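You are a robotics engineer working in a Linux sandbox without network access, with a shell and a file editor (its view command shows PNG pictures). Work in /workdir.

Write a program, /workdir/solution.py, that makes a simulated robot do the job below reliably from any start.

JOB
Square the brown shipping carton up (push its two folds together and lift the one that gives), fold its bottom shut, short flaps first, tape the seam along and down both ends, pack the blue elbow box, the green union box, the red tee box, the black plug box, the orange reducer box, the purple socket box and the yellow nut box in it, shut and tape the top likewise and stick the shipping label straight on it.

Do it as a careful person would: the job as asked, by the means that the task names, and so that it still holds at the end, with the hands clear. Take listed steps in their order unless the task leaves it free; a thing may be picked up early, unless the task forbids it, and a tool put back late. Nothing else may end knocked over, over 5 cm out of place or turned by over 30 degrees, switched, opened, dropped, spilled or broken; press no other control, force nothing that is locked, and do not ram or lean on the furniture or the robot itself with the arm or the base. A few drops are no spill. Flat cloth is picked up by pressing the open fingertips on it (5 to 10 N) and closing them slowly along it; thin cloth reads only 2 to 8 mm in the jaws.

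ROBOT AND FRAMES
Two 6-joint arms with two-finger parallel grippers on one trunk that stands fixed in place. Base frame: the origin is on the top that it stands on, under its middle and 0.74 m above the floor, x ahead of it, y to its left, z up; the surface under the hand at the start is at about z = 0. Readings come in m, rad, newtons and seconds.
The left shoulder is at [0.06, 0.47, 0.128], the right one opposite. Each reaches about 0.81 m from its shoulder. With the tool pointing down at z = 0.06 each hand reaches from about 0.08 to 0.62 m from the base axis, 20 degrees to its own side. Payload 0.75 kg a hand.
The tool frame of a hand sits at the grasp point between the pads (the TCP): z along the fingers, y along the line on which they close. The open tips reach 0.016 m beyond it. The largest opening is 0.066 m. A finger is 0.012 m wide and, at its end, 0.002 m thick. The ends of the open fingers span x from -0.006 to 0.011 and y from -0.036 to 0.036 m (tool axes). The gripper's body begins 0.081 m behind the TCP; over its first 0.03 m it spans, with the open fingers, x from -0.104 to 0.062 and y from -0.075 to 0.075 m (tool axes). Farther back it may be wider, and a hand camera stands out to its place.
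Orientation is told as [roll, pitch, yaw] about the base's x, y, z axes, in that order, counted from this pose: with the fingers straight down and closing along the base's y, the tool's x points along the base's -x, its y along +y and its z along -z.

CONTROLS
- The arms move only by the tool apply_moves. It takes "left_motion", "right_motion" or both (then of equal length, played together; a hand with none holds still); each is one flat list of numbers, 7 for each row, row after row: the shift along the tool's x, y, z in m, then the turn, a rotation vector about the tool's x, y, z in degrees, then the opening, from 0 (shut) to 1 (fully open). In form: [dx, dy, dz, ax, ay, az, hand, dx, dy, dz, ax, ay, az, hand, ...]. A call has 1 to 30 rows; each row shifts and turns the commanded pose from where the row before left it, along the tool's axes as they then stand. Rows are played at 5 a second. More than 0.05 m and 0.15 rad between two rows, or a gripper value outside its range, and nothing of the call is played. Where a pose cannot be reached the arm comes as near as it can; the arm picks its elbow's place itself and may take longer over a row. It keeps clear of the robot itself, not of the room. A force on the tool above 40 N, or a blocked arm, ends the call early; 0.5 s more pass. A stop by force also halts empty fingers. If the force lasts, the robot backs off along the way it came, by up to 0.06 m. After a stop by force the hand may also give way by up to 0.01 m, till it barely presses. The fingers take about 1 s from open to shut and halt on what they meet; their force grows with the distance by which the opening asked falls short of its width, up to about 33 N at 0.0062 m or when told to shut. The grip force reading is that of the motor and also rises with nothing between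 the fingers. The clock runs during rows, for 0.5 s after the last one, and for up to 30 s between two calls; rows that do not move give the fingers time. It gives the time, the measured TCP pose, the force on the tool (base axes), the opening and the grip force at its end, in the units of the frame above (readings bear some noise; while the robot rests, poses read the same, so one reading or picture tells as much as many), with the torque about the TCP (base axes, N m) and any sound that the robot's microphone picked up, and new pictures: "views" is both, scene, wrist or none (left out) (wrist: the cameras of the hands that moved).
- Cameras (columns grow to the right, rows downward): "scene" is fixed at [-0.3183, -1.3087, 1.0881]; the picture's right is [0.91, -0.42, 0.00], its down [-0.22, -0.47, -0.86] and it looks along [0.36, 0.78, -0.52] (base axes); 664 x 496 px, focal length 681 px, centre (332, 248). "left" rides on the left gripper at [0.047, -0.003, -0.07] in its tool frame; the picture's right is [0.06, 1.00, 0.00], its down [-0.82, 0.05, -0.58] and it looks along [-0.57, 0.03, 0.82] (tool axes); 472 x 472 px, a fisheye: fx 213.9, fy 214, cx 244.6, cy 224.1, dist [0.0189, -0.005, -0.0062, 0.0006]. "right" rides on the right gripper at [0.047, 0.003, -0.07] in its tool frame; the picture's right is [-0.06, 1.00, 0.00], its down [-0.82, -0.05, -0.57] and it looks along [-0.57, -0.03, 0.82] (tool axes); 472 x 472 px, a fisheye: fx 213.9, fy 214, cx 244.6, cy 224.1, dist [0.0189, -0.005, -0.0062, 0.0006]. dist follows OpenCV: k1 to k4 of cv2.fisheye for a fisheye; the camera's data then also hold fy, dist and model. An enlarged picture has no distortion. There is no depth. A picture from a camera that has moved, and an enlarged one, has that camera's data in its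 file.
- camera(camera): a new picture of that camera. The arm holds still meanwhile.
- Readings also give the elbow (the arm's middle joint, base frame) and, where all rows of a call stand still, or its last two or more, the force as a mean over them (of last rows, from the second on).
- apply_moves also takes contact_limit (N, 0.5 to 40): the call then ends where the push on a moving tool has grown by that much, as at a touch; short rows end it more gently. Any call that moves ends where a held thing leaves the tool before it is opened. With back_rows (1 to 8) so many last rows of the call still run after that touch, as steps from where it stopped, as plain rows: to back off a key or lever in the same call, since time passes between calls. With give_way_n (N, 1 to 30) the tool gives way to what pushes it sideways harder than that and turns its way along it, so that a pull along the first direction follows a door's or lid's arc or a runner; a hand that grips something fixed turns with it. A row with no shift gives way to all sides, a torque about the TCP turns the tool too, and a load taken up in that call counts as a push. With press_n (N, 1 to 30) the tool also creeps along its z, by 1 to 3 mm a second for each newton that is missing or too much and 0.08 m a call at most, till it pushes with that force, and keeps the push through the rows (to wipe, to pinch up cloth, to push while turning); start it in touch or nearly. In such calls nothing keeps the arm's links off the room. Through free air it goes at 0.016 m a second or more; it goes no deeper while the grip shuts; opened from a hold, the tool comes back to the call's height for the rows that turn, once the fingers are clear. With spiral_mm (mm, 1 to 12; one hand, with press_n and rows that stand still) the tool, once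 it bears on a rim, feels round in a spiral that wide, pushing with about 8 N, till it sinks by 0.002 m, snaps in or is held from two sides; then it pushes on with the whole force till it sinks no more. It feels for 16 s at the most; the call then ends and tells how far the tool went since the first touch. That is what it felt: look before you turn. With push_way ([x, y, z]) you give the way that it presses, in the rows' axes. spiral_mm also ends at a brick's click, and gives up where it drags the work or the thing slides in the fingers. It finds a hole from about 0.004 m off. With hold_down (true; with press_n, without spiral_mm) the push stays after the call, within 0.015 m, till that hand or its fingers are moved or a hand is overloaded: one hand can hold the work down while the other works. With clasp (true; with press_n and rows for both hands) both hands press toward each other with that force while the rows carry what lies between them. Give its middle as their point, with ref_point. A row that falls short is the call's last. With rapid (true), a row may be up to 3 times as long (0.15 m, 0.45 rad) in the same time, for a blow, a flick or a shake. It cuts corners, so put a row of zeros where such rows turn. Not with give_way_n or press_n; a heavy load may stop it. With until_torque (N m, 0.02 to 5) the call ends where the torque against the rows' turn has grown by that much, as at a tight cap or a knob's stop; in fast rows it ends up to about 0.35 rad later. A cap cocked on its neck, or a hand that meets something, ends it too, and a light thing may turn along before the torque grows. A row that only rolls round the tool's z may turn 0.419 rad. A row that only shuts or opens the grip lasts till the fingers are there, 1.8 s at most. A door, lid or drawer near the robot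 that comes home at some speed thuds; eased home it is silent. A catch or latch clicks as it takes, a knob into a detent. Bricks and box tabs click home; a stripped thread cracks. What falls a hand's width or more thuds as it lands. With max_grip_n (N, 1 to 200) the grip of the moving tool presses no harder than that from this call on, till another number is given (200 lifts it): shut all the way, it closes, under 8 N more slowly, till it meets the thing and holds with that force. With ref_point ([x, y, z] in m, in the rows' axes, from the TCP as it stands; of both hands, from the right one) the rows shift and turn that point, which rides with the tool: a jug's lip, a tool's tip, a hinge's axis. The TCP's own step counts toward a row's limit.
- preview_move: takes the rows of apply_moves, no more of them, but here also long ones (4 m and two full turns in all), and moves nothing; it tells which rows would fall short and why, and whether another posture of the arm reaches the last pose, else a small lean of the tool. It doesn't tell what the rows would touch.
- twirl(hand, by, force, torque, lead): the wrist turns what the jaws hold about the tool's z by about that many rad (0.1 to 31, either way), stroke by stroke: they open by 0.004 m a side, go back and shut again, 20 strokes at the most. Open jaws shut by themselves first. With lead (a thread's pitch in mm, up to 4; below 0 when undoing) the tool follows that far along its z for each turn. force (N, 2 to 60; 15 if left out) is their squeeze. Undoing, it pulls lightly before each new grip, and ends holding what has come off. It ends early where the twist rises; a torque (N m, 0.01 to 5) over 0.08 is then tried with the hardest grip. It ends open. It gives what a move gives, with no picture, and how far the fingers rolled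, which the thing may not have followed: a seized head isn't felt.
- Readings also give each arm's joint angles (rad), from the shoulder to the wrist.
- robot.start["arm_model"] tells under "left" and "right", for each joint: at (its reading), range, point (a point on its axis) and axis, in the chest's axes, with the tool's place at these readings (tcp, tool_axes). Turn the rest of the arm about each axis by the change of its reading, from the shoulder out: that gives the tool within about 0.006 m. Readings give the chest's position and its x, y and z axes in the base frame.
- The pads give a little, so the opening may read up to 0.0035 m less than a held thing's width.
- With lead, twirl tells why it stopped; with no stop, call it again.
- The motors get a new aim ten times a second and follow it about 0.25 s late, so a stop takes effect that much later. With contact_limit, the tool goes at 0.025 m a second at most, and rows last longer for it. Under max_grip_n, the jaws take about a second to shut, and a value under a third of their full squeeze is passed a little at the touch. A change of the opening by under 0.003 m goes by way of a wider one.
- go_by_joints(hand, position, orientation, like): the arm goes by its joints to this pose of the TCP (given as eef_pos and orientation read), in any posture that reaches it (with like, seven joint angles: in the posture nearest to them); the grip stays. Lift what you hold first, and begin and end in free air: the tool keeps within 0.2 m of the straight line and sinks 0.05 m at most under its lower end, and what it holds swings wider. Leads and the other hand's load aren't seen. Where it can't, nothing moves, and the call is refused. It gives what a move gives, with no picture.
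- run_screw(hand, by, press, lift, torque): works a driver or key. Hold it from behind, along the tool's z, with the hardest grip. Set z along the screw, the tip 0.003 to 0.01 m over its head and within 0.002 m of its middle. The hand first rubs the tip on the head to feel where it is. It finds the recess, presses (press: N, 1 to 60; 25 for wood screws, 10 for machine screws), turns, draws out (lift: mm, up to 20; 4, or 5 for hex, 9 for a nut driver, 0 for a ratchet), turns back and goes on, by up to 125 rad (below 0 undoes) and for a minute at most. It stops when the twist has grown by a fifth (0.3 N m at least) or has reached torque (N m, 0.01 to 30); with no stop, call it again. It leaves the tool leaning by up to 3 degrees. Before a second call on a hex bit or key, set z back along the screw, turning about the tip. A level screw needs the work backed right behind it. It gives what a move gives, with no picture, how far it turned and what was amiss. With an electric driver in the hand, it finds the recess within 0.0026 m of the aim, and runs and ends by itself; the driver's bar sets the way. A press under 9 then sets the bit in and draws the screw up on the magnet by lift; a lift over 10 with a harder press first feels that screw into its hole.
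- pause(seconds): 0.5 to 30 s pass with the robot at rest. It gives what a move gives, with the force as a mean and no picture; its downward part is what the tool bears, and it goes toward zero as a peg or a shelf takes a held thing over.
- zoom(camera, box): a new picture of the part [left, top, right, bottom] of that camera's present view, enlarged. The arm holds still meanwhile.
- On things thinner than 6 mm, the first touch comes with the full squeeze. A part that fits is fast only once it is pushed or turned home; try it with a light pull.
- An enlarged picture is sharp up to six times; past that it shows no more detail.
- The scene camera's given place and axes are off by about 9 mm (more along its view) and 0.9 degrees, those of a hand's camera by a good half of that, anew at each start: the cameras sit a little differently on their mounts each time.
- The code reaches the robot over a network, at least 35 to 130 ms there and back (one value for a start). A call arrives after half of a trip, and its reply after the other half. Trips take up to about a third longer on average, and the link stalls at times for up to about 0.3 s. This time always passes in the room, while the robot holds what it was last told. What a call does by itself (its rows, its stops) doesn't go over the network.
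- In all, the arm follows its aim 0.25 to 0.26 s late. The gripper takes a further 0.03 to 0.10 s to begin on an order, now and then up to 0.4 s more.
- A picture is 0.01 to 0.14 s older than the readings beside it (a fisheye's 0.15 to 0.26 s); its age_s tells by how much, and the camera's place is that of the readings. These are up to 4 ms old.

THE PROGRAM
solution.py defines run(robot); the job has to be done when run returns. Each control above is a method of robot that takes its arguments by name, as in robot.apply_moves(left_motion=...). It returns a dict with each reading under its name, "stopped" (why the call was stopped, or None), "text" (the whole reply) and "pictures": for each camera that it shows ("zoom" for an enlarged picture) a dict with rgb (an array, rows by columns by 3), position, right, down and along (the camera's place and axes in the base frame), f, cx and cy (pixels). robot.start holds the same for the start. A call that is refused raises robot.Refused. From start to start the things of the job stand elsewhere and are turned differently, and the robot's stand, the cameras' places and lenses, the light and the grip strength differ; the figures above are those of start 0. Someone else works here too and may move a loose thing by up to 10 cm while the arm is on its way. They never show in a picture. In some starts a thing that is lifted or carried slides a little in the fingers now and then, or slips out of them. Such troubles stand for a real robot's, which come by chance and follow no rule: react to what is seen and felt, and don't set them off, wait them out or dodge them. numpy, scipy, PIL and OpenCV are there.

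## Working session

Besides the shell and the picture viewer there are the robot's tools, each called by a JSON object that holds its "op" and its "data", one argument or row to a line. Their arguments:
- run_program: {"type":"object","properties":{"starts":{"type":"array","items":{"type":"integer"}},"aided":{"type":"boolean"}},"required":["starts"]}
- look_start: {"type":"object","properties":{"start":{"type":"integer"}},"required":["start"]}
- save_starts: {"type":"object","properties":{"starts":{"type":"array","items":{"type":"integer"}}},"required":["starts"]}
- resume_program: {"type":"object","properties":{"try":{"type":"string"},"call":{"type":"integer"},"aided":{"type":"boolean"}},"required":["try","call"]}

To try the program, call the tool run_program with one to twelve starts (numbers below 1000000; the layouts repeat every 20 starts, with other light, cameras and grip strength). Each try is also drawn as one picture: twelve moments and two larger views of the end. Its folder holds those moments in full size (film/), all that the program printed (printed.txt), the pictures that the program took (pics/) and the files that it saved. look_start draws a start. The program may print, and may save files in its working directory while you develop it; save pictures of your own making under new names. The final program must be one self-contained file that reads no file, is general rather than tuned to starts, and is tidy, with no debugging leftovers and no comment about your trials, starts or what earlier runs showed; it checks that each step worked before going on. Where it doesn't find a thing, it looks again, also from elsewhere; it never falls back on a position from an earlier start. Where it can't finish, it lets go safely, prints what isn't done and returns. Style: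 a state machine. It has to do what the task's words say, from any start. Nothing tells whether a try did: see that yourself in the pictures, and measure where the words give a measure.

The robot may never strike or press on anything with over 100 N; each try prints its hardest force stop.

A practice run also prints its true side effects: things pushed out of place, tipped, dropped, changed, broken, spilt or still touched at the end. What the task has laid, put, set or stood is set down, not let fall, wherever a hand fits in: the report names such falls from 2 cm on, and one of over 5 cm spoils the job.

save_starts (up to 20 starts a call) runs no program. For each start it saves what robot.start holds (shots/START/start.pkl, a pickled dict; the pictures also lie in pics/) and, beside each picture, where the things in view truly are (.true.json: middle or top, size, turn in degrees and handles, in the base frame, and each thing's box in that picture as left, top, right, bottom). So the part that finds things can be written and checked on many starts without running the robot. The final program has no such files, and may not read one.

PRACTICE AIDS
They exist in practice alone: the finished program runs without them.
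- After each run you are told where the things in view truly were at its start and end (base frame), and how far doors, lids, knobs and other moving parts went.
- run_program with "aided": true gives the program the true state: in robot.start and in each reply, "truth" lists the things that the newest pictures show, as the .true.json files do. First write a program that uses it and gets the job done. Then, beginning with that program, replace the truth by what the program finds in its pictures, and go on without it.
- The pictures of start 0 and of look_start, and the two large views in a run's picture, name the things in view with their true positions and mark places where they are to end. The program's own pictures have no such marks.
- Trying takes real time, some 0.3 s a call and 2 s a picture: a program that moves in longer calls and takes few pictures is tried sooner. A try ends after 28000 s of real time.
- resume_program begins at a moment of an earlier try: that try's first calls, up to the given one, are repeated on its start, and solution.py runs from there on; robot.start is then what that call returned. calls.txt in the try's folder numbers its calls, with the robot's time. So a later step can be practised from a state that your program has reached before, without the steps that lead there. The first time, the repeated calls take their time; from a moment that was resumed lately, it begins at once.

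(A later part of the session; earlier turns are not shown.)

```bash
cd /workdir; cat src/g_eyes.py
```

```text
# ---------------------------------------------------------------- finding and following the things

UNMOVED = np.array([0.0003, 0.0003, 0, 0.2 * DEG, 0, 0])
JUST_FOUND = np.array([0.007, 0.007, 0.0004, 7 * DEG, 0.002, 0.002])
IN_PADS = np.array([0.005, 0.0007, 0.005, 0.6 * DEG, 0.6 * DEG, 4 * DEG])
ANY_WAY_UP = np.array([0.008, 0.008, 0.006, 8 * DEG, 10 * DEG, 8 * DEG])
FOLDED_FLAT, FLAT_LEVEL = 2 * DEG, 0.0066
BOX_STANCES = ((BOX_SIZE[2] / 2, 0, 0), (BOX_SIZE[1] / 2, 90 * DEG, 0), (BOX_SIZE[0] / 2, 0, 89.5 * DEG))


def lying_carton(middle, yaw, skew):
    """The state of the carton on its front wall, with the flaps straight."""
    level = CARD + WIDTH / 2 * np.sin(skew)
    return np.r_[middle[:2], level, yaw, 90 * DEG, 0, skew, np.zeros(8)]


def framed_prints(view, height):
    """Middle and direction of the white patches in a black frame that, at this height, are the size of a box's print."""
    found, white = [], view.rgb.min(axis=2)
    for level in (0.45, 0.7):
        _, patches, stats, _ = cv2.connectedComponentsWithStats((white > level).astype(np.uint8), connectivity=4)
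        for k in np.flatnonzero((stats[:, cv2.CC_STAT_AREA] > 50) & (stats[:, cv2.CC_STAT_AREA] < 20000)):
            patch = (patches == k).astype(np.uint8)
            rays = view.rays(cv2.convexHull(cv2.findNonZero(patch))[:, 0])
            if rays[:, 2].max() < -0.3 and view.p[2] > height:
                corners = view.p + rays * (height - view.p[2]) / rays[:, 2:]
                middle, size, angle = cv2.minAreaRect(corners[:, :2].astype(np.float32))
                surround = view.rgb[cv2.dilate(patch, np.ones((5, 5), np.uint8)) > patch]
                if (0.038 < max(size) < 0.066 and 0.015 < min(size) < 0.032 and np.ptp(surround, axis=1).mean() < 0.14
                        and all(norm(middle - other) > 0.006 for other, _ in found)):
                    found.append((np.array(middle), (angle + 90 * (size[0] < size[1])) * DEG))
    return found


class Eyes:
    """Takes pictures and keeps the estimate in step with them."""

    def __init__(self, robot, arms):
        self.robot, self.arms, self.belief = robot, arms, arms.belief
        self.white, self.whole = {}, {}
        self.tumbled, self.unsure, self.doubts = set(), set(), []
        self.stowed, self.floors, self.sealed, self.gun_fallen = [], (0,), False, False

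    def view(self, camera, picture):
        if camera != "scene" and picture.get("model") == "fisheye":
            self.arms.settle(camera, picture)
        balls = np.vstack([self.arms.balls(h)[:ARM_BALLS - 1 if h == camera else LOAD.start] for h in HANDS])
        view = View(picture, camera, self.belief, balls, self.white.get(camera))
        self.white[camera] = view.white
        self.whole.setdefault(camera, view)
        return view

    def look(self, camera):
        return self.view(camera, self.robot.camera(camera=camera)["pictures"][camera])

    def close_up(self, point, radius, camera="scene"):
        """An enlarged picture of a ball of space."""
        whole = self.whole[camera]
        whole.place()
        half = np.minimum(whole.focal[0] * radius / norm(point - whole.p), whole.size[1] / 2) * whole.size / whole.size[1]
        centre = np.clip(whole.pixels(np.asarray(point, float)), half, whole.size - half)
        box = np.round(np.r_[centre - half, centre + half]).astype(int).tolist()
        return self.view(camera, self.robot.zoom(camera=camera, box=box)["pictures"]["zoom"])

    def study(self, views, fingers=False, guesses=()):
        """Refine the whole estimate. What is not where it should be is searched for in the same pictures."""
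        belief = self.belief
        names = [n for n in belief.things() if n in THINGS or fingers and n.split()[0] in [v.camera for v in views]]
        for name in names:
            if name in THINGS and name != "leaflet":
                belief.loosen(name, UNMOVED)
        before = belief.snapshot()
        match = fit_edges(views, names)
        lost = [n for n in names if match.denies(n) or n == "carton" and (guesses or match.flaws(n))
                or n == "gun" and {0, 1} & set(match.flaws(n))]
        lost = [n for n in lost if n in THINGS and n not in self.stowed]
        doubted = [n for n in BOXES if match.doubts(n) and n not in (*lost, *self.stowed, *belief.holder)]
        if lost or doubted:
            belief.restore(before)
            for name in doubted:
                self.seek(name, views)
            for name in lost:
                if not (self.seek_carton(views, guesses) if name == "carton" else self.seek(name, views)):
                    self.unsure.add(name)
                    if name != "gun" or name not in belief.holder:
                        names.remove(name)
            match = fit_edges(views, names) if names else Match()
        self.unsure -= {name for name in names if match.confirms(name)}
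        if match.confirms("carton"):
            self.doubts = []
        return match

    def trial(self, name, state, spread, views, alone=False):
        """How well a thing's outline can be fitted from one starting state; the estimate stays as it is."""
        belief = self.belief
        with belief.supposing():
            if alone:
                belief.cov[:] = 0
            belief.set(name, state, spread)
            match = fit_edges(views, [name], rounds=3)
            fitted = belief[name].copy()
        for view in views:
            view.place()
        seen, matched = match.tally(name)
        unmistakable = name != "black" or match.confirms(name, 1, least=7) or matched > 0.8 * (match.name == name).sum() > 15
        return Trial(matched - 0.8 * (seen - matched), match.confirms(name) and unmistakable, fitted)

    def over_carton(self, point):
        p, R = self.belief.pose("carton")
        return (np.abs((point - p) @ R)[:2] < (LENGTH / 2, WIDTH / 2)).all()

    def glimpses(self, name, view):
        """Whether a box's colour shows where the box should be; the black one has its print instead."""
        p, R = self.belief.pose(name)
        top = p + np.abs(R[2]) @ BOX_SIZE / 2 * Z
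        if name == "black":
            return any(norm(middle - p[:2]) < 0.025 for middle, _ in framed_prints(view, top[2]))
        grid = np.linspace(-0.035, 0.035, 25)
        pixels = view.pixels(top + np.array([[(x, y, 0) for x in grid] for y in grid]))
        return likeness(view.sample(pixels), name).mean() > 0.1

    def guesses(self, name, colours):
        """States in which a thing would explain a patch of its colour."""
        if name in BOXES:
            stances = BOX_STANCES if name in self.tumbled else BOX_STANCES[:1]
            return [[(*p[:2], floor + z, yaw, roll, pitch) for z, roll, pitch in stances for yaw in np.arange(4) * np.pi / 4]
                    for floor in self.floors for p, area in colours.patches(name, floor + 0.022)
                    if 0.0005 < area < 0.007 and self.may_lie(name, p) and (floor == 0 or self.over_carton(p))]
        if name == "carton":
            return [[lying_carton(p, yaw * DEG, FOLDED_FLAT) for yaw in (-120, -90, -60)]
                    for p, area in colours.patches("card", FLAT_LEVEL) if area > 0.008]
        if name == "feeder":
            return [[(*p[:2], FEEDER_SIZE[2] / 2, yaw * DEG, 0, 0) for yaw in (-130, -90, -50)]
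                    for p, area in colours.patches("slate", 0.04) if 0.002 < area < 0.03]
        if name == "gun":
            turns = range(0, 360, 40) if name in self.tumbled else (-35, 0, 35)
            states = [np.array([0, 0, GUN_WIDTH / 2, yaw * DEG, 0, 0]) for yaw in turns]
            return [[state + np.r_[(p - attitude(state) @ ROLL) * FLAT, 0, 0, 0] for state in states]
                    for p, area in colours.patches("tape", 0.035) if 0.002 < area < 0.016]
        if name == "leaflet":
            return [[(x, y, 0, 0, 0, 30 * DEG) for x in (0.46, 0.54)] for y in (-0.03, 0.04, 0.11)]
        return []

    def by_print(self, view):
        """States in which the black box would explain a white patch; it has no colour to be found by."""
        states = []
        for top in np.add(self.floors, BOX_SIZE[2]):
            for middle, yaw in framed_prints(view, top):
                states += [np.r_[np.r_[middle, top] - turn(2, a) @ PRINT_AT, a, 0, 0] for a in (yaw, yaw + np.pi)]
        if "black" in self.belief:
            states += [self.belief["black"] + a * np.eye(6)[3] for a in (0, np.pi)]
        return [state for state in states if self.may_lie("black", state[:3])]

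    def may_lie(self, name, p):
        """A box lies on the bench, in the carton or on a box in it, and not where another one is."""
        others = [p - self.belief.pose(n)[0] for n in BOXES if n != name and n in self.belief and n not in self.unsure]
        borne = p[2] < 0.05 or self.over_carton(p) and any(norm(away[:2]) < 0.04 for away in others)
        return borne and p[1] > -0.2 and all(norm(away) > 0.03 for away in others)

    def seek(self, name, views):
        """Search each picture for a thing that rests on the bench. Tells whether it was found."""
        belief = self.belief
        if name in belief.holder:
            return self.seek_held(name, views)
        if name not in THINGS:
            return False
        if name == "gun" and self.gun_fallen:
            return self.seek_fallen_gun(views)
        reach = {"carton": 0.09, "feeder": 0.05, "leaflet": 0.045}.get(name, 0.02)
        swing = (8 if name == "leaflet" else 22) * DEG
        spread = np.r_[JUST_FOUND, 0.002, np.full(8, 0.004)] if name == "carton" else JUST_FOUND
        anywhere = name not in belief or name in self.unsure or name in self.tumbled
        trials = []
        for view in views:
            colours = ColourMap(view, name)
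            groups = [group for group in self.guesses(name, colours) if anywhere or norm(group[0][:2] - belief[name][:2]) < 0.18]
            found = [best_by_colour([colours], group, reach, swing) for group in groups[:8]]
            turns = range(0, 360 if name == "black" else 180 if name in BOXES else 1, 45)
            starts = [state + turned * DEG * np.eye(len(state))[3]
                      for state, support, _ in sorted(found, key=lambda f: -f[1] * f[2])[:2]
                      if support > (0.1 if name == "leaflet" else 0.35) for turned in turns]
            if name == "black":
                starts += [state for state in self.by_print(view) if anywhere or norm(state[:2] - belief[name][:2]) < 0.18]
            elif name in BOXES and name in belief:
                starts.append(belief[name].copy())
            trials += [(self.trial(name, state, spread, [view], alone=True), view) for state in starts]
        trials = [(trial, view) for trial, view in trials if trial.good]
        if trials:
            best, view = max(trials, key=lambda pair: pair[0].score)
            belief.set(name, best.state, spread)
            belief.tie(name, view.p, view.twists())
        return bool(trials)

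    def seek_fallen_gun(self, views):
        """A gun that has fallen may lie on either side, stand on edge or lean on something."""
        starts = []
        for view in views:
            colours, found = ColourMap(view, "gun"), []
            reds = [p for p, _ in colours.patches("red", 0.05, 0.2)]
            rolls = [p for p, area in colours.patches("tape", 0.05, 0.1)
                     if 0.0015 < area < 0.02 and any(norm(p - red) < 0.1 for red in reds)]
            for p, pitch, roll in itertools.product(rolls[:2], (0, -20, 22, 44), range(0, 360, 30)):
                axes = [attitude(np.array([0, 0, 0, yaw, roll, pitch]) * DEG) for yaw in range(0, 360, 40)]
                height = -((GUN_CORNERS - ROLL) @ axes[0][2]).min()
                middle = view.p + (p - view.p) * (height - view.p[2]) / (0.05 - view.p[2])
                found.append(best_by_colour([colours], [as_state(middle - G @ ROLL, G) for G in axes], 0.025, 20 * DEG))
            starts += [state for state, support, _ in sorted(found, key=lambda f: -f[1] * f[2])[:5] if support > 0.35]
        trials = [self.trial("gun", self.trial("gun", state, ANY_WAY_UP, views).state, ANY_WAY_UP, views) for state in starts]
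        best = max((trial for trial in trials if trial.good), key=lambda trial: trial.score, default=None)
        if best:
            self.belief.set("gun", best.state, ANY_WAY_UP)
        return bool(best)

    def seek_held(self, name, views):
        """A held thing can pivot about the line between the pads, and slide across it."""
        p, R = self.belief[name][:3].copy(), attitude(self.belief[name])
        for slides in ([0 * Z], [0.012 * Z, 0.024 * Z, 0.014 * X, -0.014 * X, 0.018 * (Z + X), 0.018 * (Z - X)]):
            starts = [as_state(pivot @ p + slide, pivot @ R)
                      for slide in slides for pivot in turn(1, np.arange(-56, 41, 8) * DEG)]
            best = max((self.trial(name, state, IN_PADS, views) for state in starts), key=lambda t: t.score)
            if best.good:
                self.belief.set(name, best.state, IN_PADS)
                return True
        return False

    def seek_carton(self, views, guesses):
        """Search round the carton's expected state and some others, then for the flaps that do not fit."""
        belief = self.belief
        spread = np.maximum(belief.spread("carton"), np.r_[0.008, 0.008, 0, 4 * DEG, np.zeros(11)])
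        starts = [belief["carton"].copy(), *guesses, *self.doubts]
        trials = [self.trial("carton", state, spread, views) for state in starts]
        for turned in (0, 40, -40) if "carton" in self.unsure else (0,):
            if not max(trials, key=lambda t: t.score).good:
                maps, spin = [ColourMap(view, "carton") for view in views], turned * DEG * np.eye(len(spread))[3]
                moved = [best_by_colour(maps, [state + spin], 0.09, 25 * DEG)[0] for state in starts]
                trials += [self.trial("carton", state, spread, views) for state in moved]
        best = max(trials, key=lambda t: t.score)
        before = belief.snapshot()
        belief.set("carton", best.state, spread)
        if belief["carton"][SKEW] > 45 * DEG and abs(belief["carton"][4]) < 20 * DEG and not self.sealed:
            for flap in (FRONT, BACK, RIGHT, LEFT):
                self.seek_flap(views, flap)
            best = self.trial("carton", belief["carton"].copy(), belief.spread("carton"), views)
        if not best.good:
            belief.restore(before)
        return best.good

    def seek_flap(self, views, flap):
        """Try an upper flap at every angle, and take the best if it is clearly better than the expected one."""
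        state = self.belief["carton"]

        def support(angle):
            state[UPPER + flap], total = angle, 0.0
            for view in views:
                outline = Outline(view, ["carton"], only=4 + flap)
                if len(outline.point):
                    offsets, strength, hidden = outline.search(8)
                    near = np.abs(offsets) < 1 + 0.003 * view.focal[0] / outline.dist[:, None]
                    met = ((strength > 0.15) & near).any(axis=1)
                    total += met.sum() - 0.7 * (~met & ~hidden & ~outline.alike).sum()
            return total

        expected = state[UPPER + flap]
        angles = np.r_[expected, np.arange(-70, 96, 5) * DEG]
        scores = np.array([support(angle) for angle in angles])
        state[UPPER + flap] = expected
        if scores.max() > max(scores[0], 0) + 8:
            self.belief.set("carton", [angles[scores.argmax()]], [4 * DEG], first=UPPER + flap)


Trial = collections.namedtuple("Trial", "score good state")
```

```bash
cd /workdir; cat src/h_handwork.py; sed -n 1,110p src/k_squaring.py
```

```text
# ---------------------------------------------------------------- what all the skills share

BENCH_MIDDLE = np.array([0.3, 0.0, 0.0])


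def vantage(target, azimuth, pitch, distance, roll=0.0, opening=FULL_OPENING):
    """The pose from which a hand's camera sees a point just clear of the fingers."""
    sight = heading(azimuth, pitch)
    R = rot(sight * roll * DEG) @ frame(sight, heading(azimuth + 90)) @ turn(1, 15 * DEG)
    return Pose(target - distance * sight - R @ CAMERA_AT["left"], R, opening)


def rolled(R, flip):
    return R @ HALF_ROLL if flip else R


class Script:
    """Named stages of poses for one or both hands."""

    def __init__(self, arms, stages, variants):
        self.arms, self.stages, self.variants = arms, stages, variants

    def run(self, *names, step=0.012, slack=None, must=True):
        """Play stages; slack is how far a hand may be held back at the end of each before it counts as jammed."""
        for name in names:
            paths = {h: stages[name] for h, stages in self.stages.items() if stages.get(name)}
            self.arms.follow(step=step, must=must, **paths)
            for h in paths:
                if slack and norm(self.arms.held_back(h)) > slack:
                    self.arms.learn_from_jam(h)
                    raise Trouble(f"the {h} hand jammed at '{name}'")

    def press(self, name, limit):
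        """Play a stage of both hands, its end in short steps, until one is held back that far. Tells whether none was."""
        paths = {h: stages[name] for h, stages in self.stages.items()}
        steps = [{h: path[:-2] for h, path in paths.items()}]
        steps += [{h: [between(path[k - 1], path[k], share)] for h, path in paths.items()}
                  for k in (-2, -1) for share in (0.5, 1)]
        for step in steps:
            self.arms.follow(step=0.01, **step)
            if max(norm(self.arms.held_back(h)) for h in paths) > limit + 0.005 * (step is steps[-1]):
                return False
        return True


class Handwork:
    def __init__(self, robot):
        self.robot, self.belief = robot, Belief()
        self.arms = Arms(robot, self.belief)
        self.eyes = Eyes(robot, self.arms)

    def open_to(self, openings):
        changed = {h: opening for h, opening in openings.items()
                   if abs(opening - self.arms.opening[h]) > 0.001 and not self.belief.held_by(h)}
        if changed:
            self.arms.grip(**changed)

    def go(self, choices):
        """Travel to the first poses of the choices. An idle arm that is in the way steps aside."""
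        self.open_to({h: choice.option[1][0].opening for h, choice in choices.items()})
        pace = 0.6 if "gun" in self.belief.holder or "label" in self.belief.holder else 1.0
        goals = {h: choice.start for h, choice in choices.items()}
        for h, choice in choices.items():
            if OTHER[h] not in choices:
                room = Room(self.arms, h)
                if ball_gaps(room.balls(choice.postures, choice.openings), room.other).min() < 0.05:
                    self.rest(OTHER[h])
        try:
            self.arms.travel(pace, **goals)
        except NoPath:
            self.rest(*HANDS)
            self.arms.travel(pace, **goals)

    def rest(self, *hands):
        """Bring hands out of the way, each over its own side of the bench."""
        for h in hands:
            spots = [(0.01 * k, [Pose(np.array([x, y * SIDE[h], z]), turn(1, -lean * DEG) @ FINGERS_DOWN, self.arms.opening[h])])
                     for k, (z, x, y, lean) in enumerate(itertools.product((0.24, 0.3), (0.36, 0.3), (0.42, 0.36), (20, 45)))]
            choice = self.arms.choose({h: spots}, other=False)[h]
            self.arms.travel(0.6 if self.belief.held_by(h) else 1.0, **{h: choice.start})

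    def face(self, target, hands, attempt=0, distance=0.3, pitch=45):
        """Turn hand cameras on a point, from another side at each attempt."""
        options = {}
        for h in hands:
            bearing = azimuth_of(target - SHOULDER[h]) + (0, 30, -30, 55)[attempt % 4] * SIDE[h]
            options[h] = [(abs(aside) / 200 + abs(steeper) / 150 + abs(share - 1),
                           [vantage(target, bearing + aside, min(88, pitch + steeper), share * distance)])
                          for aside in (0, -25, 25, -55, 55) for steeper in (0, 15, -15, 35) for share in (1, 0.8, 1.2)]
        self.go(self.arms.choose(options, other=False))

    def glance(self, name, hands, guesses=()):
        """Look at a thing from where the hands are, and with the scene camera."""
        radius = 0.24 if name in ("carton", "gun") else 0.14
        views = [self.eyes.look(h) for h in hands] + [self.eyes.close_up(self.belief.pose(name)[0], radius)]
        return self.eyes.study(views, guesses=guesses)

    def inspect(self, name, hands=HANDS, guesses=(), pitch=45):
        """Step back and look a thing over; if it does not show, look from elsewhere."""
        for attempt in range(4):
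            target = self.belief.pose(name)[0]
            self.face(target + 0.3 * target[2] * Z, hands, attempt, pitch=pitch)
            match = self.glance(name, hands, guesses)
            if match.confirms(name):
                return match
            self.eyes.tumbled.add(name)
            if name != "carton" and attempt and self.search(name):
                return self.glance(name, hands)
        raise Trouble(f"the {name} is not to be seen")

    def search(self, name):
        """Look the whole bench over for a thing."""
        spots = [np.array([x, y, 0.0]) for y in (0.38, 0.15, -0.2, -0.42) for x in (0.08, 0.25, 0.48)]
        usual = self.belief.pose(name)[0] if name in self.belief else np.array([0.3, 0.35 if name in BOXES else -0.3, 0])
        if self.seen(name, "scene"):
            return True
        for spot in sorted(spots, key=lambda spot: norm(spot - usual)):
            hand = "left" if spot[1] > 0 else "right"
            hand = OTHER[hand] if self.belief.held_by(hand) else hand
            try:
                self.face(spot, [hand], pitch=60)
            except Trouble:
                continue
            if self.seen(name, hand):
                return True
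        return False

    def seen(self, name, camera):
        views = [self.eyes.look(camera)]
        return self.eyes.seek(name, views) and self.eyes.study(views).confirms(name)

    def options(self, maker, variants):
        """Options for Arms.choose from a maker of stages; the two hands' stages are padded to equal length."""
        if not all(variants.values()):
            raise NoWay("there is no way to choose from")
        made = {h: [(cost, maker(h, *variant), variant) for cost, *variant in variants[h]] for h in variants}
        samples = [made[h][0][1] for h in made]
        lengths = {name: max(len(stages.get(name, ())) for stages in samples) for name in max(samples, key=len)}

        def flatten(stages):
            poses = []
            for name, length in lengths.items():
                poses += stages.get(name, [])
                poses += poses[-1:] * (length - len(stages.get(name, ())))
            return poses

        return {h: [(cost, flatten(stages), variant) for cost, stages, variant in made[h]] for h in made}

    def score(self, maker, variants, ignore=(), touch=()):
        """How well the best of the variants suits the arms; -1 if none does."""
        try:
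            return min(choice.score for choice in self.arms.choose(self.options(maker, variants), ignore, touch, False).values())
        except Trouble:
            return -1

    def easiest(self, maker, alternatives, ignore=(), touch=()):
        return max(alternatives, key=lambda variants: self.score(maker, variants, ignore, touch))

    def script(self, maker, variants):
        return Script(self.arms, {h: maker(h, *variant) for h, variant in variants.items()}, variants)

    def prepare(self, name, maker, variants, ignore=(), touch=None):
        """Choose how the hands work on a thing, go to the first poses, and aim anew after a last look.

        The maker gives a hand's stages for a variant; variants lists (cost, *variant) for each hand.
        """
        for _ in range(4):
            choices = self.arms.choose(self.options(maker, variants), ignore, touch or [name], other=False)
            self.go(choices)
            if self.glance(name, list(variants)).doubts(name):
                self.glance(name, list(variants))
            if name in self.eyes.unsure and name not in self.belief.holder:
                self.inspect(name, list(variants))
                continue
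            script = self.script(maker, {h: choice.option[2] for h, choice in choices.items()})
            if all(steps_between(choice.option[1][0], script.stages[h]["hover"][0], 0.02, 8 * DEG) == 1
                   for h, choice in choices.items()):
                return script
        raise Trouble(f"the {name} does not stay in one place")

    def withdraw(self, hand, distance=0.07):
        """Draw a hand back from whatever it is at, by the first way that the arm can go."""
        pose = self.arms.pose(hand)
        back = -pose.R[:, 2]
        ways = [Z, back + 0.7 * Z] if self.belief.held_by(hand) else [back + 0.7 * Z, Z, back]
        if self.belief.held_by(hand) == "gun" and self.arms.limit_margin(hand, self.arms.posture(hand)) < 0.06:
            ways.insert(0, Z + unit(SHOULDER[hand] - pose.p) * FLAT)
        for share, way in itertools.product((1, 0.5), ways):
            try:
                return self.arms.follow(must=False, **{hand: [Pose(pose.p + share * distance * unit(way))]})
            except Trouble:
                continue
        return False

    def bear_down(self, hands, depth, least=0.012):
        """Lower fingertips that are near a surface until their aim lies this deep in it."""
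        for _ in range(4):
            lacking = {h: depth - self.arms.held_back(h)[2] for h in hands}
            if max(abs(value) for value in lacking.values()) < 0.0013:
                return
            self.arms.follow(step=0.004, **{h: [Pose(self.arms.pose(h).p - np.clip(value, -least, least) * Z)]
                                            for h, value in lacking.items()})


# ---------------------------------------------------------------- squaring the carton up

FLAT_LENGTH, FLAT_DEPTH = LENGTH + WIDTH, 2 * ON_FLAPS
STILL_FLAT, HALF_OPEN, RAISED, OVERFOLD, SQUARE_ENOUGH = 8, 42, 80, 55, 75
POP_FORCE, WRIST_YIELD, SLIDING_LAG = 23.0, 0.45, 0.009


def placed(points, place):
    """Points of the carton's frame, for a place (x, y, azimuth in degrees)."""
    return points @ turn(2, place[2] * DEG).T + [place[0], place[1], 0]


def place_of(state):
    return np.array([state[0], state[1], state[3] / DEG])


def tipped(flat, angle):
    """The state of the flat carton with its right fold lifted, but not opened."""
    state = flat.copy()
    state[[2, 5]] += FLAT_LENGTH / 2 * np.sin(angle * DEG), -angle * DEG
    return state


def standing_carton(place, upright, long=0, short=0, skew=np.pi / 2):
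    """The state of the carton on its shut bottom, or else bottom up on its straight top flaps."""
    return np.r_[place[:2], ON_BOTTOM if upright else ON_FLAPS, place[2] * DEG, 0, 0, skew,
                 np.array([long, short] * 2 + [90 * upright] * 4) * DEG]


def carton_noise(shift=0.0, yaw=0.0, skew=0.0, upper=(0, 0, 0, 0), tilt=0.0, lift=0.0):
    return np.r_[shift, shift, lift, np.array([yaw, tilt, tilt, skew, *upper]) * DEG]


class Squaring(Carrying):
    def obstacles(self):
        return self.belief.solids([n for n in ("feeder", "leaflet", "gun") if n in self.belief
                                   and n not in self.belief.holder]) + FIXTURES

    def work_plots(self):
        return [plot(np.r_[self.goal_place[:2], 0], (self.goal_place[2] + turned) * DEG, 0.36, 0.2)
                for turned in (0, 45, 90, 135)]

    def flat_plots(self, place):
        """The bench that is needed for sliding the flat carton to a place and for the left hand beside it."""
        start = place_of(self.belief["carton"])
        stops = [start + t * (place - start) for t in (0.25, 0.6, 1)]
        plots = [plot(np.r_[stop[:2], 0], stop[2] * DEG, FLAT_LENGTH + 0.012, FLAT_DEPTH + 0.012) for stop in stops]
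        return plots + [plot(placed(-(FLAT_LENGTH / 2 + 0.06) * X, place), place[2] * DEG, 0.13, 0.05)]

    def flat_place(self):
        """Where the flat carton is best opened: near where it lies, with room for both hands at its folds."""
        belief, obstacles = self.belief, self.obstacles()
        start, outline = place_of(belief["carton"]), rim(FLAT_LENGTH, FLAT_DEPTH, 0.008)
        boxes = np.array([belief.pose(name)[0] for name in BOXES])
        now = gaps_to(placed(outline, start), obstacles).min()
        ranked = []
        grid = itertools.product((0.27, 0.3, 0.33), np.arange(0, 0.25, 0.02), range(-110, -69, 10))
        for place in [start, *map(np.array, grid)]:
            gaps = [gaps_to(placed(outline, start + t * (place - start)), obstacles).min() for t in (0.2, 0.5, 1)]
            beside = gaps_to(placed(np.array([[FLAT_LENGTH / 2 + 0.08, 0, 0.05]]), place), obstacles)[0]
            if min(gaps) > min(now, 0.008) - 0.002 and gaps[2] > 0.012 and beside > 0.03:
                moved = norm((place - start) / [0.2, 0.2, 50])
                ranked.append((moved + 0.5 * (moved > 0) + 0.25 * (gaps_to(boxes, self.flat_plots(place)) < 0.03).sum(), place))
        best = None
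        for cost, place in sorted(ranked, key=lambda r: r[0])[:120]:
            if best is not None and cost > best[0]:
                break
            flat = lying_carton(place, place[2] * DEG, FOLDED_FLAT)
            opened = lying_carton(placed(-WIDTH / 2 * X, place), place[2] * DEG, 85 * DEG)
            score = self.score(lambda h, *v: self.squaring(h, *v, flat), self.FLIPS, ("carton", *BOXES))
            if score < 0:
                continue
            cost += 2.5 * (max(0, 0.75 - score) + np.clip(0.6 - self.ease_of_standing_up(opened), 0, 0.5))
            if best is None or cost < best[0]:
                best = cost, place
        if best is None:
            raise Trouble("there is no room to open the carton")
        return best[1]

    def sliding(self, hand, lean, roll, goal, lag):
        start = place_of(self.belief["carton"])

        def at(t, z):
            place = start + t * (goal - start)
            R = turn(2, place[2] * DEG) @ turn(1, -lean * SIDE[hand] * DEG) @ turn(2, roll * DEG) @ FINGERS_DOWN
            return tip_pose(placed(np.array([-0.105 * SIDE[hand], 0, z]), place), R, 0.03)

        top, beyond = 2 * CARD + 0.001, 1 + lag / max(0.005, norm((goal - start) * [1, 1, 0.105 * DEG]))
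        return {"hover": [at(0, 0.08)], "down": [at(0, 0.03), at(0, top)],
                "slide": [at(t, top) for t in (0.5, beyond, 1)], "leave": [at(1, 0.08)]}

    def slide_flat(self, goal, lag):
        """Drag the flat carton with both hands' fingertips pressed on it; they overshoot by as much as it will lag."""
        arms = self.arms
        variants = [(abs(lean - 15) / 100, lean, roll, goal, lag) for lean in (15, 0, 25) for roll in (0, 180, 90, -90)]
        script = self.prepare("carton", self.sliding, dict.fromkeys(HANDS, variants))
        script.run("down")
        self.bear_down(HANDS, 0.0035)
        sunk = {h: arms.pose(h).p[2] - script.stages[h]["down"][-1].p[2] for h in HANDS}
        state = self.belief["carton"]
        way = norm(goal[:2] - state[:2])
        self.belief.loosen("carton", carton_noise(0.005 + 0.1 * way, 3))
        state[[0, 1, 3]] = goal * [1, 1, DEG]
        arms.follow(step=0.01, **{h: [shifted(pose, sunk[h] * Z) for pose in script.stages[h]["slide"]] for h in HANDS})
        script.run("leave", step=0.025)
        self.inspect("carton")

    def make_room(self):
        """Carry boxes aside and slide the flat carton to where both of its folds can be reached."""
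        for slides_left in (3, 2, 1, 0):
```

```bash
cd /workdir; cat src/f_arms.py
```

```text
# ---------------------------------------------------------------- moving the arms

Pose = collections.namedtuple("Pose", "p R opening", defaults=(None, None, None))
TIP_AT = np.array([0.003, 0, TIP])
GUN_FLATNESS = 0.48  # carried flatter than this, the gun twists out of true by its own weight


def tip_pose(point, R, opening=None):
    """The pose that brings the middle of the fingertips to a point."""
    return Pose(point - R @ TIP_AT, R, opening)


def shifted(pose, shift):
    return pose._replace(p=pose.p + shift)


def between(a, b, t):
    return Pose(a.p + t * (b.p - a.p), a.R @ rot(t * rotvec(a.R.T @ b.R)), b.opening)


def steps_between(a, b, step, angle):
    return max(1, int(np.ceil(max(norm(b.p - a.p) / step, norm(rotvec(a.R.T @ b.R)) / angle) - 1e-6)))


def joint_leg(a, b, step):
    """Postures from a to b; where the wrist straightens, it alone moves, since its roll is not defined there."""
    corners = [a, b]
    if a[4] * b[4] < 0:
        straight, bend = a + (b - a) * a[4] / (a[4] - b[4]), np.eye(6)[4] * np.sign(a[4])
        corners = [a, straight + min(0.2, abs(a[4])) * bend, straight - min(0.2, abs(b[4])) * bend, b]
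    parts = [np.linspace(u, v, int(np.abs((v - u) * [2, 2, 1.7, 0.9, 1, 0.7]).max() / step) + 2)[1:]
             for u, v in zip(corners, corners[1:])]
    return np.vstack(parts)


def gun_slopes(centres):
    """From the balls round the gun: how far its nose points up, and how flat it lies (each up to one)."""
    return unit(centres[:, 1] - centres[:, 0])[:, 2], np.abs(unit(centres[:, -1] - centres[:, -2])[:, 2])


class Room:
    """What one arm has to keep clear of."""

    def __init__(self, arms, hand, ignore=(), touch=(), other=True):
        """Things, or (thing, part) pairs, can be ignored; those to touch concern all but the fingers and their load."""
        belief, self.hand = arms.belief, hand
        self.opening = max(arms.opening[hand], arms.width(hand))
        self.carried, self.base = arms.carried(hand), belief.base(hand)
        solids, self.touched = ARM_BASE[hand] + ARM_BASE[OTHER[hand]] + POLE + arms.keep_out, []
        for name in belief.things():
            if name not in belief.holder and name not in ignore:
                own = [solid for i, solid in enumerate(belief.solids([name])) if (name, i) not in ignore]
                self.touched += range(len(solids), len(solids) + len(own)) if name in touch else []
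                solids = solids + own
        self.halves = np.array([solid.half for solid, _, _ in solids])
        self.axes = np.hstack([R for _, R, _ in solids])
        self.origins = np.concatenate([p @ R for _, R, p in solids])
        self.walls, self.guard, self.has_gun = arms.walls, arms.guard, belief.held_by(hand) == "gun"
        self.other = arms.balls(OTHER[hand])[None] if other else None

    def balls(self, q, opening=None):
        balls = arm_balls(self.hand, q, self.opening if opening is None else opening, self.carried)
        balls[..., :3] = balls[..., :3] @ self.base[0].T + self.base[1]
        return balls

    def guard_gaps(self, balls):
        """The robot will not bring a hand into a cylinder round its own shoulder."""
        balls = balls[:, UPPER_BALLS:LOAD.start]
        away = balls[..., :3] - SHOULDER[self.hand]
        outside = np.stack([np.linalg.norm(away[..., :2], axis=2) - self.guard, away[..., 2]], axis=2)
        return (distance_outside(outside) - balls[..., 3]).min(axis=1)

    def gaps(self, q, opening=None, on_bench=False):
        """The least free space round the arm in each of an array of true postures."""
        balls = self.balls(q, opening)
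        centres, radii = balls[..., :3], balls[..., 3]
        outside = np.abs(centres @ self.axes - self.origins).reshape(*radii.shape, -1, 3) - self.halves
        gaps = distance_outside(outside) - radii[..., None]
        gaps[:, :UPPER_BALLS, :len(ARM_BASE[self.hand])] = 1
        gaps[:, :, :2 * len(ARM_BASE[self.hand]) + len(POLE)] -= 0.008
        gaps[:, FINGERS, self.touched] = gaps[:, LOAD, self.touched] = 1
        above = centres[..., 2] - radii
        if on_bench:
            above[:, FINGERS] = above[:, LOAD] = 1
        least = [gaps.min(axis=(1, 2)), above.min(axis=1),
                 ((self.walls - centres[..., :2]).min(axis=2) - radii).min(axis=1),
                 ball_gaps(balls[:, :ARM_BALLS - 2], balls[:, ARM_BALLS:]), self.guard_gaps(balls)]
        if self.has_gun and not on_bench:
            nose, flatness = gun_slopes(centres[:, LOAD])
            least.append(0.022 + 0.15 * (GUN_FLATNESS - 0.14 * ramp(nose, 0.05, 0.5) - flatness))
        if self.other is not None:
            least.append(ball_gaps(balls, self.other))
        return np.min(least, axis=0)

    def hazard(self, path):
        """The gun is best carried by a short way, low over the bench, and hanging: held nose up it can topple in the pads."""
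        load = self.balls(np.vstack([joint_leg(a, b, 0.1) for a, b in zip(path, path[1:])]))[:, LOAD, :3]
        (_, y, z), (nose, flatness) = load.mean(axis=1).T, gun_slopes(load)
        return (1 + 4 * z + 4 * ramp(y, -0.48, -0.62) + ramp(nose, -0.3, 0.4) * (1 + 10 * ramp(flatness, 0.2, 0.5))).sum()

    def route(self, start, goal, rng):
        paths = []
        while len(paths) < (10 if self.has_gun else 1) and paths.count(None) < 3:
            paths.append(self.any_route(start, goal, rng))
        return min(filter(None, paths), key=self.hazard, default=None) if self.has_gun else paths[0]

    def any_route(self, start, goal, rng):
        """Corners of a clear path in joint space (a two-sided random tree, then shortened), or None."""
        end_gaps = self.gaps(np.array([start, goal]))

        def clear(a, b):
            q = joint_leg(a, b, 0.07)
            needed = np.minimum.reduce([np.full(len(q), 0.022)] + [
                gap - 0.002 + 0.03 * np.abs(q - end).max(axis=1) for end, gap in zip((start, goal), end_gaps)])
            return all((self.gaps(q[k::3]) >= needed[k::3]).all() for k in range(min(3, len(q))))

        def branch(tree, k):
            return (branch(tree, tree[k][1]) if k else []) + [tree[k][0]]

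        def nearest(tree, q):
            return int(np.argmin([np.abs(node - q).sum() for node, _ in tree]))

        if clear(start, goal):
            return [start, goal]
        trees = [[(start, 0)], [(goal, 0)]]
        for k in range(700):
            tree, far = trees[k % 2], trees[1 - k % 2]
            aim = start + (goal - start) * rng.random() + rng.normal(size=6) * [0.5, 0.4, 0.4, 0.7, 0.7, 0.9] * (0.6 + k / 250)
            parent = nearest(tree, aim)
            stride = aim - tree[parent][0]
            q = tree[parent][0] + stride * min(1, rng.choice([0.25, 0.6, 1.5]) / np.abs(stride).max())
            if joint_margin(q) < 0.08 or q[2] < 0.35 or abs(q[4]) < 0.2 or not clear(tree[parent][0], q):
                continue
            tree.append((q, parent))
            joint = nearest(far, q)
            if clear(q, far[joint][0]):
                path = branch(tree, len(tree) - 1) + branch(far, joint)[::-1]
                return self.shorten(path[::-1] if k % 2 else path, clear)
        return None

    @staticmethod
    def shorten(path, clear):
        short, i = [path[0]], 0
        while i < len(path) - 1:
            i = next(j for j in range(len(path) - 1, i, -1) if j == i + 1 or clear(path[i], path[j]))
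            short.append(path[i])
        for _ in range(2):
            for i in range(1, len(short) - 1):
                q = (2 * short[i] + short[i - 1] + short[i + 1]) / 4
                if abs(q[4]) > 0.2 and clear(short[i - 1], q) and clear(q, short[i + 1]):
                    short[i] = q
        return short


Choice = collections.namedtuple("Choice", "score start postures openings option")


class Arms:
    """Moves the true hands: the reading errors and the joints' lag are allowed for."""

    def __init__(self, robot, belief):
        self.robot, self.belief, self.reply = robot, belief, robot.start
        self.rng = np.random.default_rng(0)
        self.walls, self.guard, self.keep_out = np.array([0.665, 0.585]), 0.115, []
        self.opening = {h: min(FULL_OPENING, self.reply[h + "_width"]) for h in HANDS}
        self.command, self.aim, self.way, self.adrift = {}, {}, {}, set()
        self.heard, self.held_width, self.shunned = "", {}, []
        self.take(self.reply)
        for h in HANDS:
            self.start_from_reading(h)

    def take(self, reply):
        self.reply = {k: v for k, v in reply.items() if k != "pictures"}
        self.heard += reply.get("text") or ""
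        for h in HANDS:
            joints = read_joints(reply, h)
            exact = inverse(h, *read_pose(reply, h), joints)
            self.belief.note_posture(h, joints if exact is None or np.abs(exact - joints).max() > 0.02 else exact)
            self.belief.set(h + " fingers", [max(0, reply[h + "_width"])], [0.0003])

    def settle(self, hand, picture):
        """A hand camera's picture tells where the arm has come to rest."""
        R = frame(picture["along"], np.array(picture["down"], float)) @ CAMERA_AXES[hand].T
        q = inverse(hand, np.array(picture["position"]) - R @ CAMERA_AT[hand], R, self.belief.read[hand])
        if q is not None and np.abs(q - self.belief.read[hand]).max() < 0.2:
            self.belief.note_posture(hand, q)

    def start_from_reading(self, hand):
        self.command[hand] = read_pose(self.reply, hand)
        self.aim[hand], self.way[hand] = self.belief.read[hand].copy(), np.zeros(6)
        self.adrift.add(hand)

    def width(self, hand):
        return self.reply[hand + "_width"]

    def posture(self, hand):
        """The true posture that an arm aims at."""
        return self.aim[hand] + self.belief.joint_error(hand, self.aim[hand])

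    def pose_of(self, hand, q):
        p, R = forward(hand, q)
        base_R, base_p = self.belief.base(hand)
        return Pose(base_R @ p + base_p, base_R @ R, self.opening[hand])

    def pose(self, hand):
        return self.pose_of(hand, self.posture(hand))

    def held_back(self, hand):
        """Where the TCP is less where it aims: a few millimetres in free air, more against something."""
        return forward(hand, self.belief.read[hand])[0] - forward(hand, self.aim[hand])[0]

    def postures_for(self, hand, pose):
        base_R, base_p = self.belief.base(hand)
        return postures(hand, (pose.p - base_p) @ base_R, base_R.T @ pose.R)

    def solve(self, hand, pose, near):
        q = min(self.postures_for(hand, pose), key=lambda q: np.abs(q - near).sum(), default=None)
        return None if q is None or np.abs(q - near).max() > 1.6 else q

    def carried(self, hand):
        """Balls round what a hand holds, in its tool frame."""
        balls = []
        for name, holder in self.belief.holder.items():
            if holder == hand and name in CARRIED_BALLS:
                state, own = self.belief[name], CARRIED_BALLS[name]
                balls.append(np.column_stack([state[:3] + own[:, :3] @ attitude(state).T, own[:, 3]]))
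        return balls

    def balls(self, hand):
        balls = arm_balls(hand, self.belief.true_joints(hand), self.width(hand), self.carried(hand))[0]
        base_R, base_p = self.belief.base(hand)
        balls[:, :3] = balls[:, :3] @ base_R.T + base_p
        return balls

    def limit_margin(self, hand, q):
        """Room to the joints' limits, to a stretched elbow and, with the gun, to what the shoulder can lift."""
        q = np.atleast_2d(q) - self.belief[hand][OFFSET]
        margins = [joint_margin(q).min(), q[:, 2].min() - 0.3]
        if self.belief.held_by(hand) == "gun":
            margins.append(0.2 * (SHOULDER_TORQUE - gravity_torques(hand, q, MASS["gun"])[:, 1].max()))
        return min(margins)

    def rate(self, hand, options, room, count, least=0.001):
        """So many of the best usable ways to play one of the options (cost, poses, ...), the best first."""
        hopes, choices, here = [], [], self.posture(hand)
        for option in options:
            cost, poses = option[:2]
            for path in self.postures_for(hand, Pose(np.array([pose.p for pose in poses]), np.array([pose.R for pose in poses]))):
                margin = min(self.limit_margin(hand, path), np.abs(path[:, 4]).min() - 0.06)
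                if margin > 0.03 and np.abs(np.diff(path, axis=0)).max(initial=0) < 1.6:
                    failed = sum(ramp(np.abs(path - q).max(axis=1).min(), 0.6, 0.15) for h, q in self.shunned if h == hand)
                    hopes.append((min(margin / 0.2, 1), cost + 0.01 * np.abs(path[0] - here).sum() + 0.2 * failed, path, option))
        for ease, cost, path, option in sorted(hopes, key=lambda hope: hope[1] - hope[0]):
            if len(choices) >= count and choices[count - 1].score >= ease - cost:
                break
            openings = np.array([pose.opening or 0.0 for pose in option[1]])
            if self.belief.held_by(hand):
                openings = np.maximum(openings, self.width(hand))
            gap = room.gaps(path, openings, on_bench=True).min()
            if gap > least:
                choices.append(Choice(min(ease, gap / 0.02) - cost, path[0], path, openings, option))
                choices.sort(key=lambda choice: -choice.score)
        return choices[:count]

    def choose(self, options, ignore=(), touch=(), other=True):
        """The best choice for each hand that has options; two hands' poses are paired off and must stay apart."""
        def rank(pair):
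            scores = [choice.score for choice, _ in pair]
            return min(scores) + 0.3 * max(scores)

        alone, choices, solid = len(options) == 1, {}, slice(LOAD.start if "label" in self.belief.holder else None)
        for h in sorted(options, reverse=True):
            room = Room(self, h, ignore, touch, other=other and alone)
            choices[h] = [(choice, room.balls(choice.postures, choice.openings)[:, solid])
                          for choice in self.rate(h, options[h], room, 1 if alone else 10)]
            if not choices[h]:
                raise NoWay(f"the {h} arm has no way to do this")
            if alone:
                return {h: choices[h][0][0]}
        best = -np.inf, None
        for pair in sorted(itertools.product(*(choices[h] for h in HANDS)), key=rank, reverse=True):
            gap = ball_gaps(*(balls for _, balls in pair)).min() if rank(pair) + 0.6 > best[0] else 0
            if gap > 0:
                best = max(best, (rank(pair) + 0.6 * min(1, gap / 0.015), pair), key=lambda scored: scored[0])
        if best[1] is None:
            raise NoWay("the arms have no way to do this together")
        return {h: choice for h, (choice, _) in zip(HANDS, best[1])}

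    def play(self, plans, **options):
        """Run rows of (true posture, opening) for one or both hands. Tells whether they ran to their end."""
        count = max(len(plan) for plan in plans.values())
        rows, ways = [], {h: self.way[h] for h in plans}
        last = {h: (Pose(*self.command[h]), self.aim[h]) for h in plans}
        for k in range(count):
            row = {}
            for h, plan in plans.items():
                q, opening = plan[min(k, len(plan) - 1)]
                aim = q - self.belief.joint_error(h, q - self.belief[h][OFFSET])
                ways[h] = np.clip(ways[h] + (aim - last[h][1]) / 0.002, -1, 1)
                lag = joint_lag(gravity_torques(h, aim, self.belief.load[h]), ways[h])
                row[h] = Pose(*forward(h, aim - lag), opening), aim, ways[h]
            parts = max(steps_between(last[h][0], row[h][0], 0.047, 0.145) for h in plans)
            rows += [{h: (between(last[h][0], row[h][0], i / parts), *row[h][1:]) for h in plans}
                     for i in range(1, parts + 1)]
            last = row
        for first in range(0, len(rows), 30):
            motions = {h + "_motion": [] for h in plans}
            for row in rows[first:first + 30]:
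                for h, (pose, self.aim[h], self.way[h]) in row.items():
                    p, R = self.command[h]
                    numbers = np.r_[(pose.p - p) @ R, rotvec(R.T @ pose.R) / DEG, np.clip(pose.opening / FULL_OPENING, 0, 1)]
                    motions[h + "_motion"] += np.round(numbers, 7).tolist()
                    self.command[h], self.opening[h] = pose[:2], pose.opening
            self.take(self.robot.apply_moves(views="none", **motions, **options))
            astray = [h for h in plans if norm(self.held_back(h)) > 0.06
                      or np.abs(self.belief.read[h] - self.aim[h]).max() > 0.6]
            if self.reply["stopped"] or astray:
                for h in HANDS if self.reply["stopped"] else plans:
                    self.start_from_reading(h)
                self.check_loads()
                return False
        self.check_loads()
        return True

    def hold(self, name, hand, spread):
        self.belief.take_up(name, hand, spread)
        self.held_width[hand] = self.width(hand)

    def check_loads(self):
        for h in HANDS:
            name = self.belief.held_by(h)
            if name and self.width(h) < self.held_width[h] - 0.012:
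                raise Slipped(name)

    def follow(self, step=0.02, must=True, **paths):
        """Move on straight lines through true poses; both hands' lists are played stage by stage together."""
        now = {h: self.pose(h) for h in paths}
        near = {h: self.posture(h) for h in paths}
        plans = {h: [] for h in paths}
        for stage in itertools.zip_longest(*paths.values(), fillvalue=Pose()):
            goals = {h: Pose(*(old if new is None else new for old, new in zip(now[h], pose)))
                     for h, pose in zip(paths, stage)}
            count = max(steps_between(now[h], goals[h], step, 0.04 + 3.5 * step) for h in paths)
            for h in paths:
                for i in range(1, count + 1):
                    pose = between(now[h], goals[h], i / count)
                    near[h] = self.solve(h, pose, near[h])
                    if near[h] is None or joint_margin(near[h] - self.belief[h][OFFSET]) < 0.012:
                        raise Trouble(f"the {h} arm cannot follow the path")
                    plans[h].append((near[h], pose.opening))
            now = goals
        done = self.play(plans)
        if must and not done:
            raise Trouble("a move was stopped: " + str(self.reply["stopped"]))
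        return done

    def shun_postures(self):
        """What has just failed is better tried from other postures."""
        self.shunned += [(h, self.posture(h)) for h in HANDS]

    def learn_from_jam(self, hand):
        """A hand that falls short next to its own shoulder has to stay farther from it."""
        room = Room(self, hand)
        gap = room.guard_gaps(room.balls(self.posture(hand)))[0]
        if gap < 0.015:
            self.guard += max(gap, 0) + 0.004

    def grip(self, **openings):
        self.play({h: [(self.posture(h), opening)] * 2 for h, opening in openings.items()})

    def pause(self, seconds):
        self.take(self.robot.pause(seconds=seconds))

    def regain(self, hand):
        """After a stop the robot's own aim is not known exactly; this sets it anew."""
        q = self.aim[hand]
        p, R = forward(hand, q - joint_lag(gravity_torques(hand, q, self.belief.load[hand]), np.zeros(6)))
        state = as_state(p, R @ FINGERS_DOWN)
        like = np.insert(q * ([-1, 1, 1, -1, 1, -1] if hand == "left" else 1), 2, 0)
        try:
            self.take(self.robot.go_by_joints(hand=hand, position=p.tolist(), orientation=state[[4, 5, 3]].tolist(),
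                                              like=like.tolist()))
        except self.robot.Refused:
            return
        self.command[hand] = p, R
        self.adrift.discard(hand)
        if self.reply["stopped"]:
            self.start_from_reading(hand)

    def rows_along(self, hand, path, pace):
        dense = np.vstack([path[:1]] + [joint_leg(a, b, 0.02) for a, b in zip(path, path[1:])])
        _, _, tcp, frames = links(hand, dense)
        turned = np.linalg.norm(np.diff(frames[5], axis=0), axis=(1, 2)) / np.sqrt(2)
        effort = np.max([np.linalg.norm(np.diff(tcp, axis=0), axis=1) / 0.04, turned / 0.135,
                         np.abs(np.diff(dense, axis=0)).max(axis=1) / 0.19], axis=0) / pace
        clock = np.r_[0, np.cumsum(effort)]
        count = int(clock[-1]) + 2
        speed = np.minimum(1, np.minimum(np.arange(count), np.arange(count)[::-1]) * 0.6 + 0.5)
        times = np.cumsum(speed) / speed.sum() * clock[-1]
        return np.column_stack([np.interp(times, clock, column) for column in dense.T])

    def travel(self, pace=1.0, ignore=(), **goals):
        """Bring one or both arms to true postures by planned paths that touch nothing."""
        for _ in range(3):
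            for h in goals:
                if h in self.adrift and Room(self, h, ignore).gaps(self.posture(h))[0] > 0.012:
                    self.regain(h)
            if all(self.run_plan(plan) for plan in self.plan(goals, pace, ignore)):
                short = [h for h in goals if norm(self.held_back(h)) > 0.012 + 0.03 * self.belief.load[h]]
                if not short:
                    return
                for h in short:
                    self.start_from_reading(h)
        raise Trouble("an arm did not arrive")

    def run_plan(self, plan):
        """Play rows of postures. Arms that meet something go back a little the way they came."""
        plan = {h: np.vstack([self.posture(h), rows]) for h, rows in plan.items()}
        done = self.play({h: [(q, self.opening[h]) for q in rows[1:]] for h, rows in plan.items()})
        stopped = self.reply["stopped"]
        if stopped:
            reached = {h: np.abs(rows - self.posture(h)).sum(axis=1).argmin() for h, rows in plan.items()}
            self.play({h: [(q, self.opening[h]) for q in plan[h][:max(k, 1)][::-1][:4]] for h, k in reached.items()})
            if "upper arm" in stopped:
                self.walls[1] -= 0.01
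            raise Trouble("an arm met something on its way")
        return done

    def plan(self, goals, pace, ignore):
        """Rows for the arms in turn, or for both at once where they stay well apart."""
        for order in itertools.permutations(goals):
            plans, rooms = {}, {}
            for h in order:
                rooms[h] = Room(self, h, ignore)
                if plans:
                    rooms[h].other = rooms[OTHER[h]].balls(goals[OTHER[h]])
                path = rooms[h].route(self.posture(h), goals[h], self.rng)
                if path is None:
                    break
                plans[h] = self.rows_along(h, np.array(path), pace)
            else:
                if len(plans) == 2:
                    k = np.arange(max(len(rows) for rows in plans.values()))
                    gaps = ball_gaps(*(rooms[h].balls(plans[h][np.minimum(k, len(plans[h]) - 1)]) for h in HANDS))
                    if gaps.min() >= min(0.04, gaps[0], gaps[-1]):
                        return [plans]
                return [{h: plans[h]} for h in order]
        raise NoPath("no clear path")
```

```bash
cd /workdir; ls runs | tail -20; ls runs/099_start110; head -50 runs/099_start110/log.txt | cut -c1-260; head -20 runs/099_start110/calls.txt | cut -c1-250
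```

```text
097_start4
097_start5
097_start6
097_start7
098_start100
098_start101
098_start102
098_start103
098_start104
098_start105
098_start106
098_start107
098_start108
098_start109
098_start110
098_start111
099_start104
099_start110
099_start111
mock_start16
calls.txt
ck_005_recover.pkl
ck_005_survey.pkl
ck_009_recover.pkl
ck_010_survey.pkl
ck_014_recover.pkl
ck_014_survey.pkl
ck_019_recover.pkl
ck_020_survey.pkl
ck_025_give_up.pkl
ck_025_recover.pkl
ck_030_done.pkl
film
film.png
ft.txt
log.txt
pics
printed.txt
solution.py
#0 t0 ===== survey cpu 0 pics 0 real 0
#4 t7     apply_moves STOP stopped in row 14 (right hand): the arm was blocked; the commanded pose is now the measured one stopped in row 14 (right hand): the arm was blocked; the commanded pose is now the measured one
#5 t8 TROUBLE run_plan:1425 < <genexpr>:1407 < travel:1407 < rest:1802 < survey:1980 < do_survey:3391 :: an arm met something on its way
#5 t8 ===== recover cpu 1 pics 0 real 10
#5 t8 ===== survey cpu 1 pics 0 real 10
#8 t14     apply_moves STOP stopped in row 12 (right hand): the arm was blocked; the commanded pose is now the measured one stopped in row 12 (right hand): the arm was blocked; the commanded pose is now the measured one
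#9 t14 TROUBLE run_plan:1425 < <genexpr>:1407 < travel:1407 < rest:1802 < survey:1980 < do_survey:3391 :: an arm met something on its way
#9 t14 ===== recover cpu 1 pics 0 real 18
#10 t16      l[-1 -1  3] w66 
#10 t16 ===== survey cpu 1 pics 0 real 20
#13 t22     apply_moves STOP stopped in row 12 (right hand): the arm was blocked; the commanded pose is now the measured one stopped in row 12 (right hand): the arm was blocked; the commanded pose is now the measured one
#14 t22 TROUBLE run_plan:1425 < <genexpr>:1407 < travel:1407 < rest:1802 < survey:1980 < do_survey:3391 :: an arm met something on its way
#14 t22 ===== recover cpu 1 pics 0 real 29
#14 t22 ===== survey cpu 1 pics 0 real 29
#18 t29     apply_moves STOP stopped in row 12 (right hand): the arm was blocked; the commanded pose is now the measured one stopped in row 12 (right hand): the arm was blocked; the commanded pose is now the measured one
#19 t30 TROUBLE run_plan:1425 < <genexpr>:1407 < travel:1407 < rest:1802 < survey:1980 < do_survey:3391 :: an arm met something on its way
#19 t30 ===== recover cpu 1 pics 0 real 39
#20 t31      l[-1 -1  4] w66 
#20 t31 ===== survey cpu 1 pics 0 real 41
#24 t38     apply_moves STOP stopped in row 12 (right hand): the arm was blocked; the commanded pose is now the measured one stopped in row 12 (right hand): the arm was blocked; the commanded pose is now the measured one
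#25 t39 TROUBLE run_plan:1425 < <genexpr>:1407 < travel:1407 < rest:1802 < survey:1980 < do_survey:3391 :: an arm met something on its way
#25 t39 ===== recover cpu 1 pics 0 real 51
#25 t39 ===== give_up cpu 1 pics 0 real 51
#29 t51     apply_moves STOP stopped in row 12 (right hand): the arm was blocked; the commanded pose is now the measured one stopped in row 12 (right hand): the arm was blocked; the commanded pose is now the measured one
#30 t51 END cpu 1 pics 0 real 65 {('survey', 'bottom', 0): 5}
1 0.9 s go_by_joints
2 2.5 s apply_moves
3 3.4 s go_by_joints
4 7.2 s apply_moves
5 8.0 s apply_moves
6 8.9 s go_by_joints
7 10.1 s apply_moves
8 13.6 s apply_moves
9 14.3 s apply_moves
10 15.7 s apply_moves
11 16.6 s go_by_joints
12 18.0 s apply_moves
13 21.5 s apply_moves
14 22.3 s apply_moves
15 23.1 s go_by_joints
16 24.3 s apply_moves
17 25.5 s go_by_joints
18 29.0 s apply_moves
19 29.7 s apply_moves
20 31.1 s apply_moves
```

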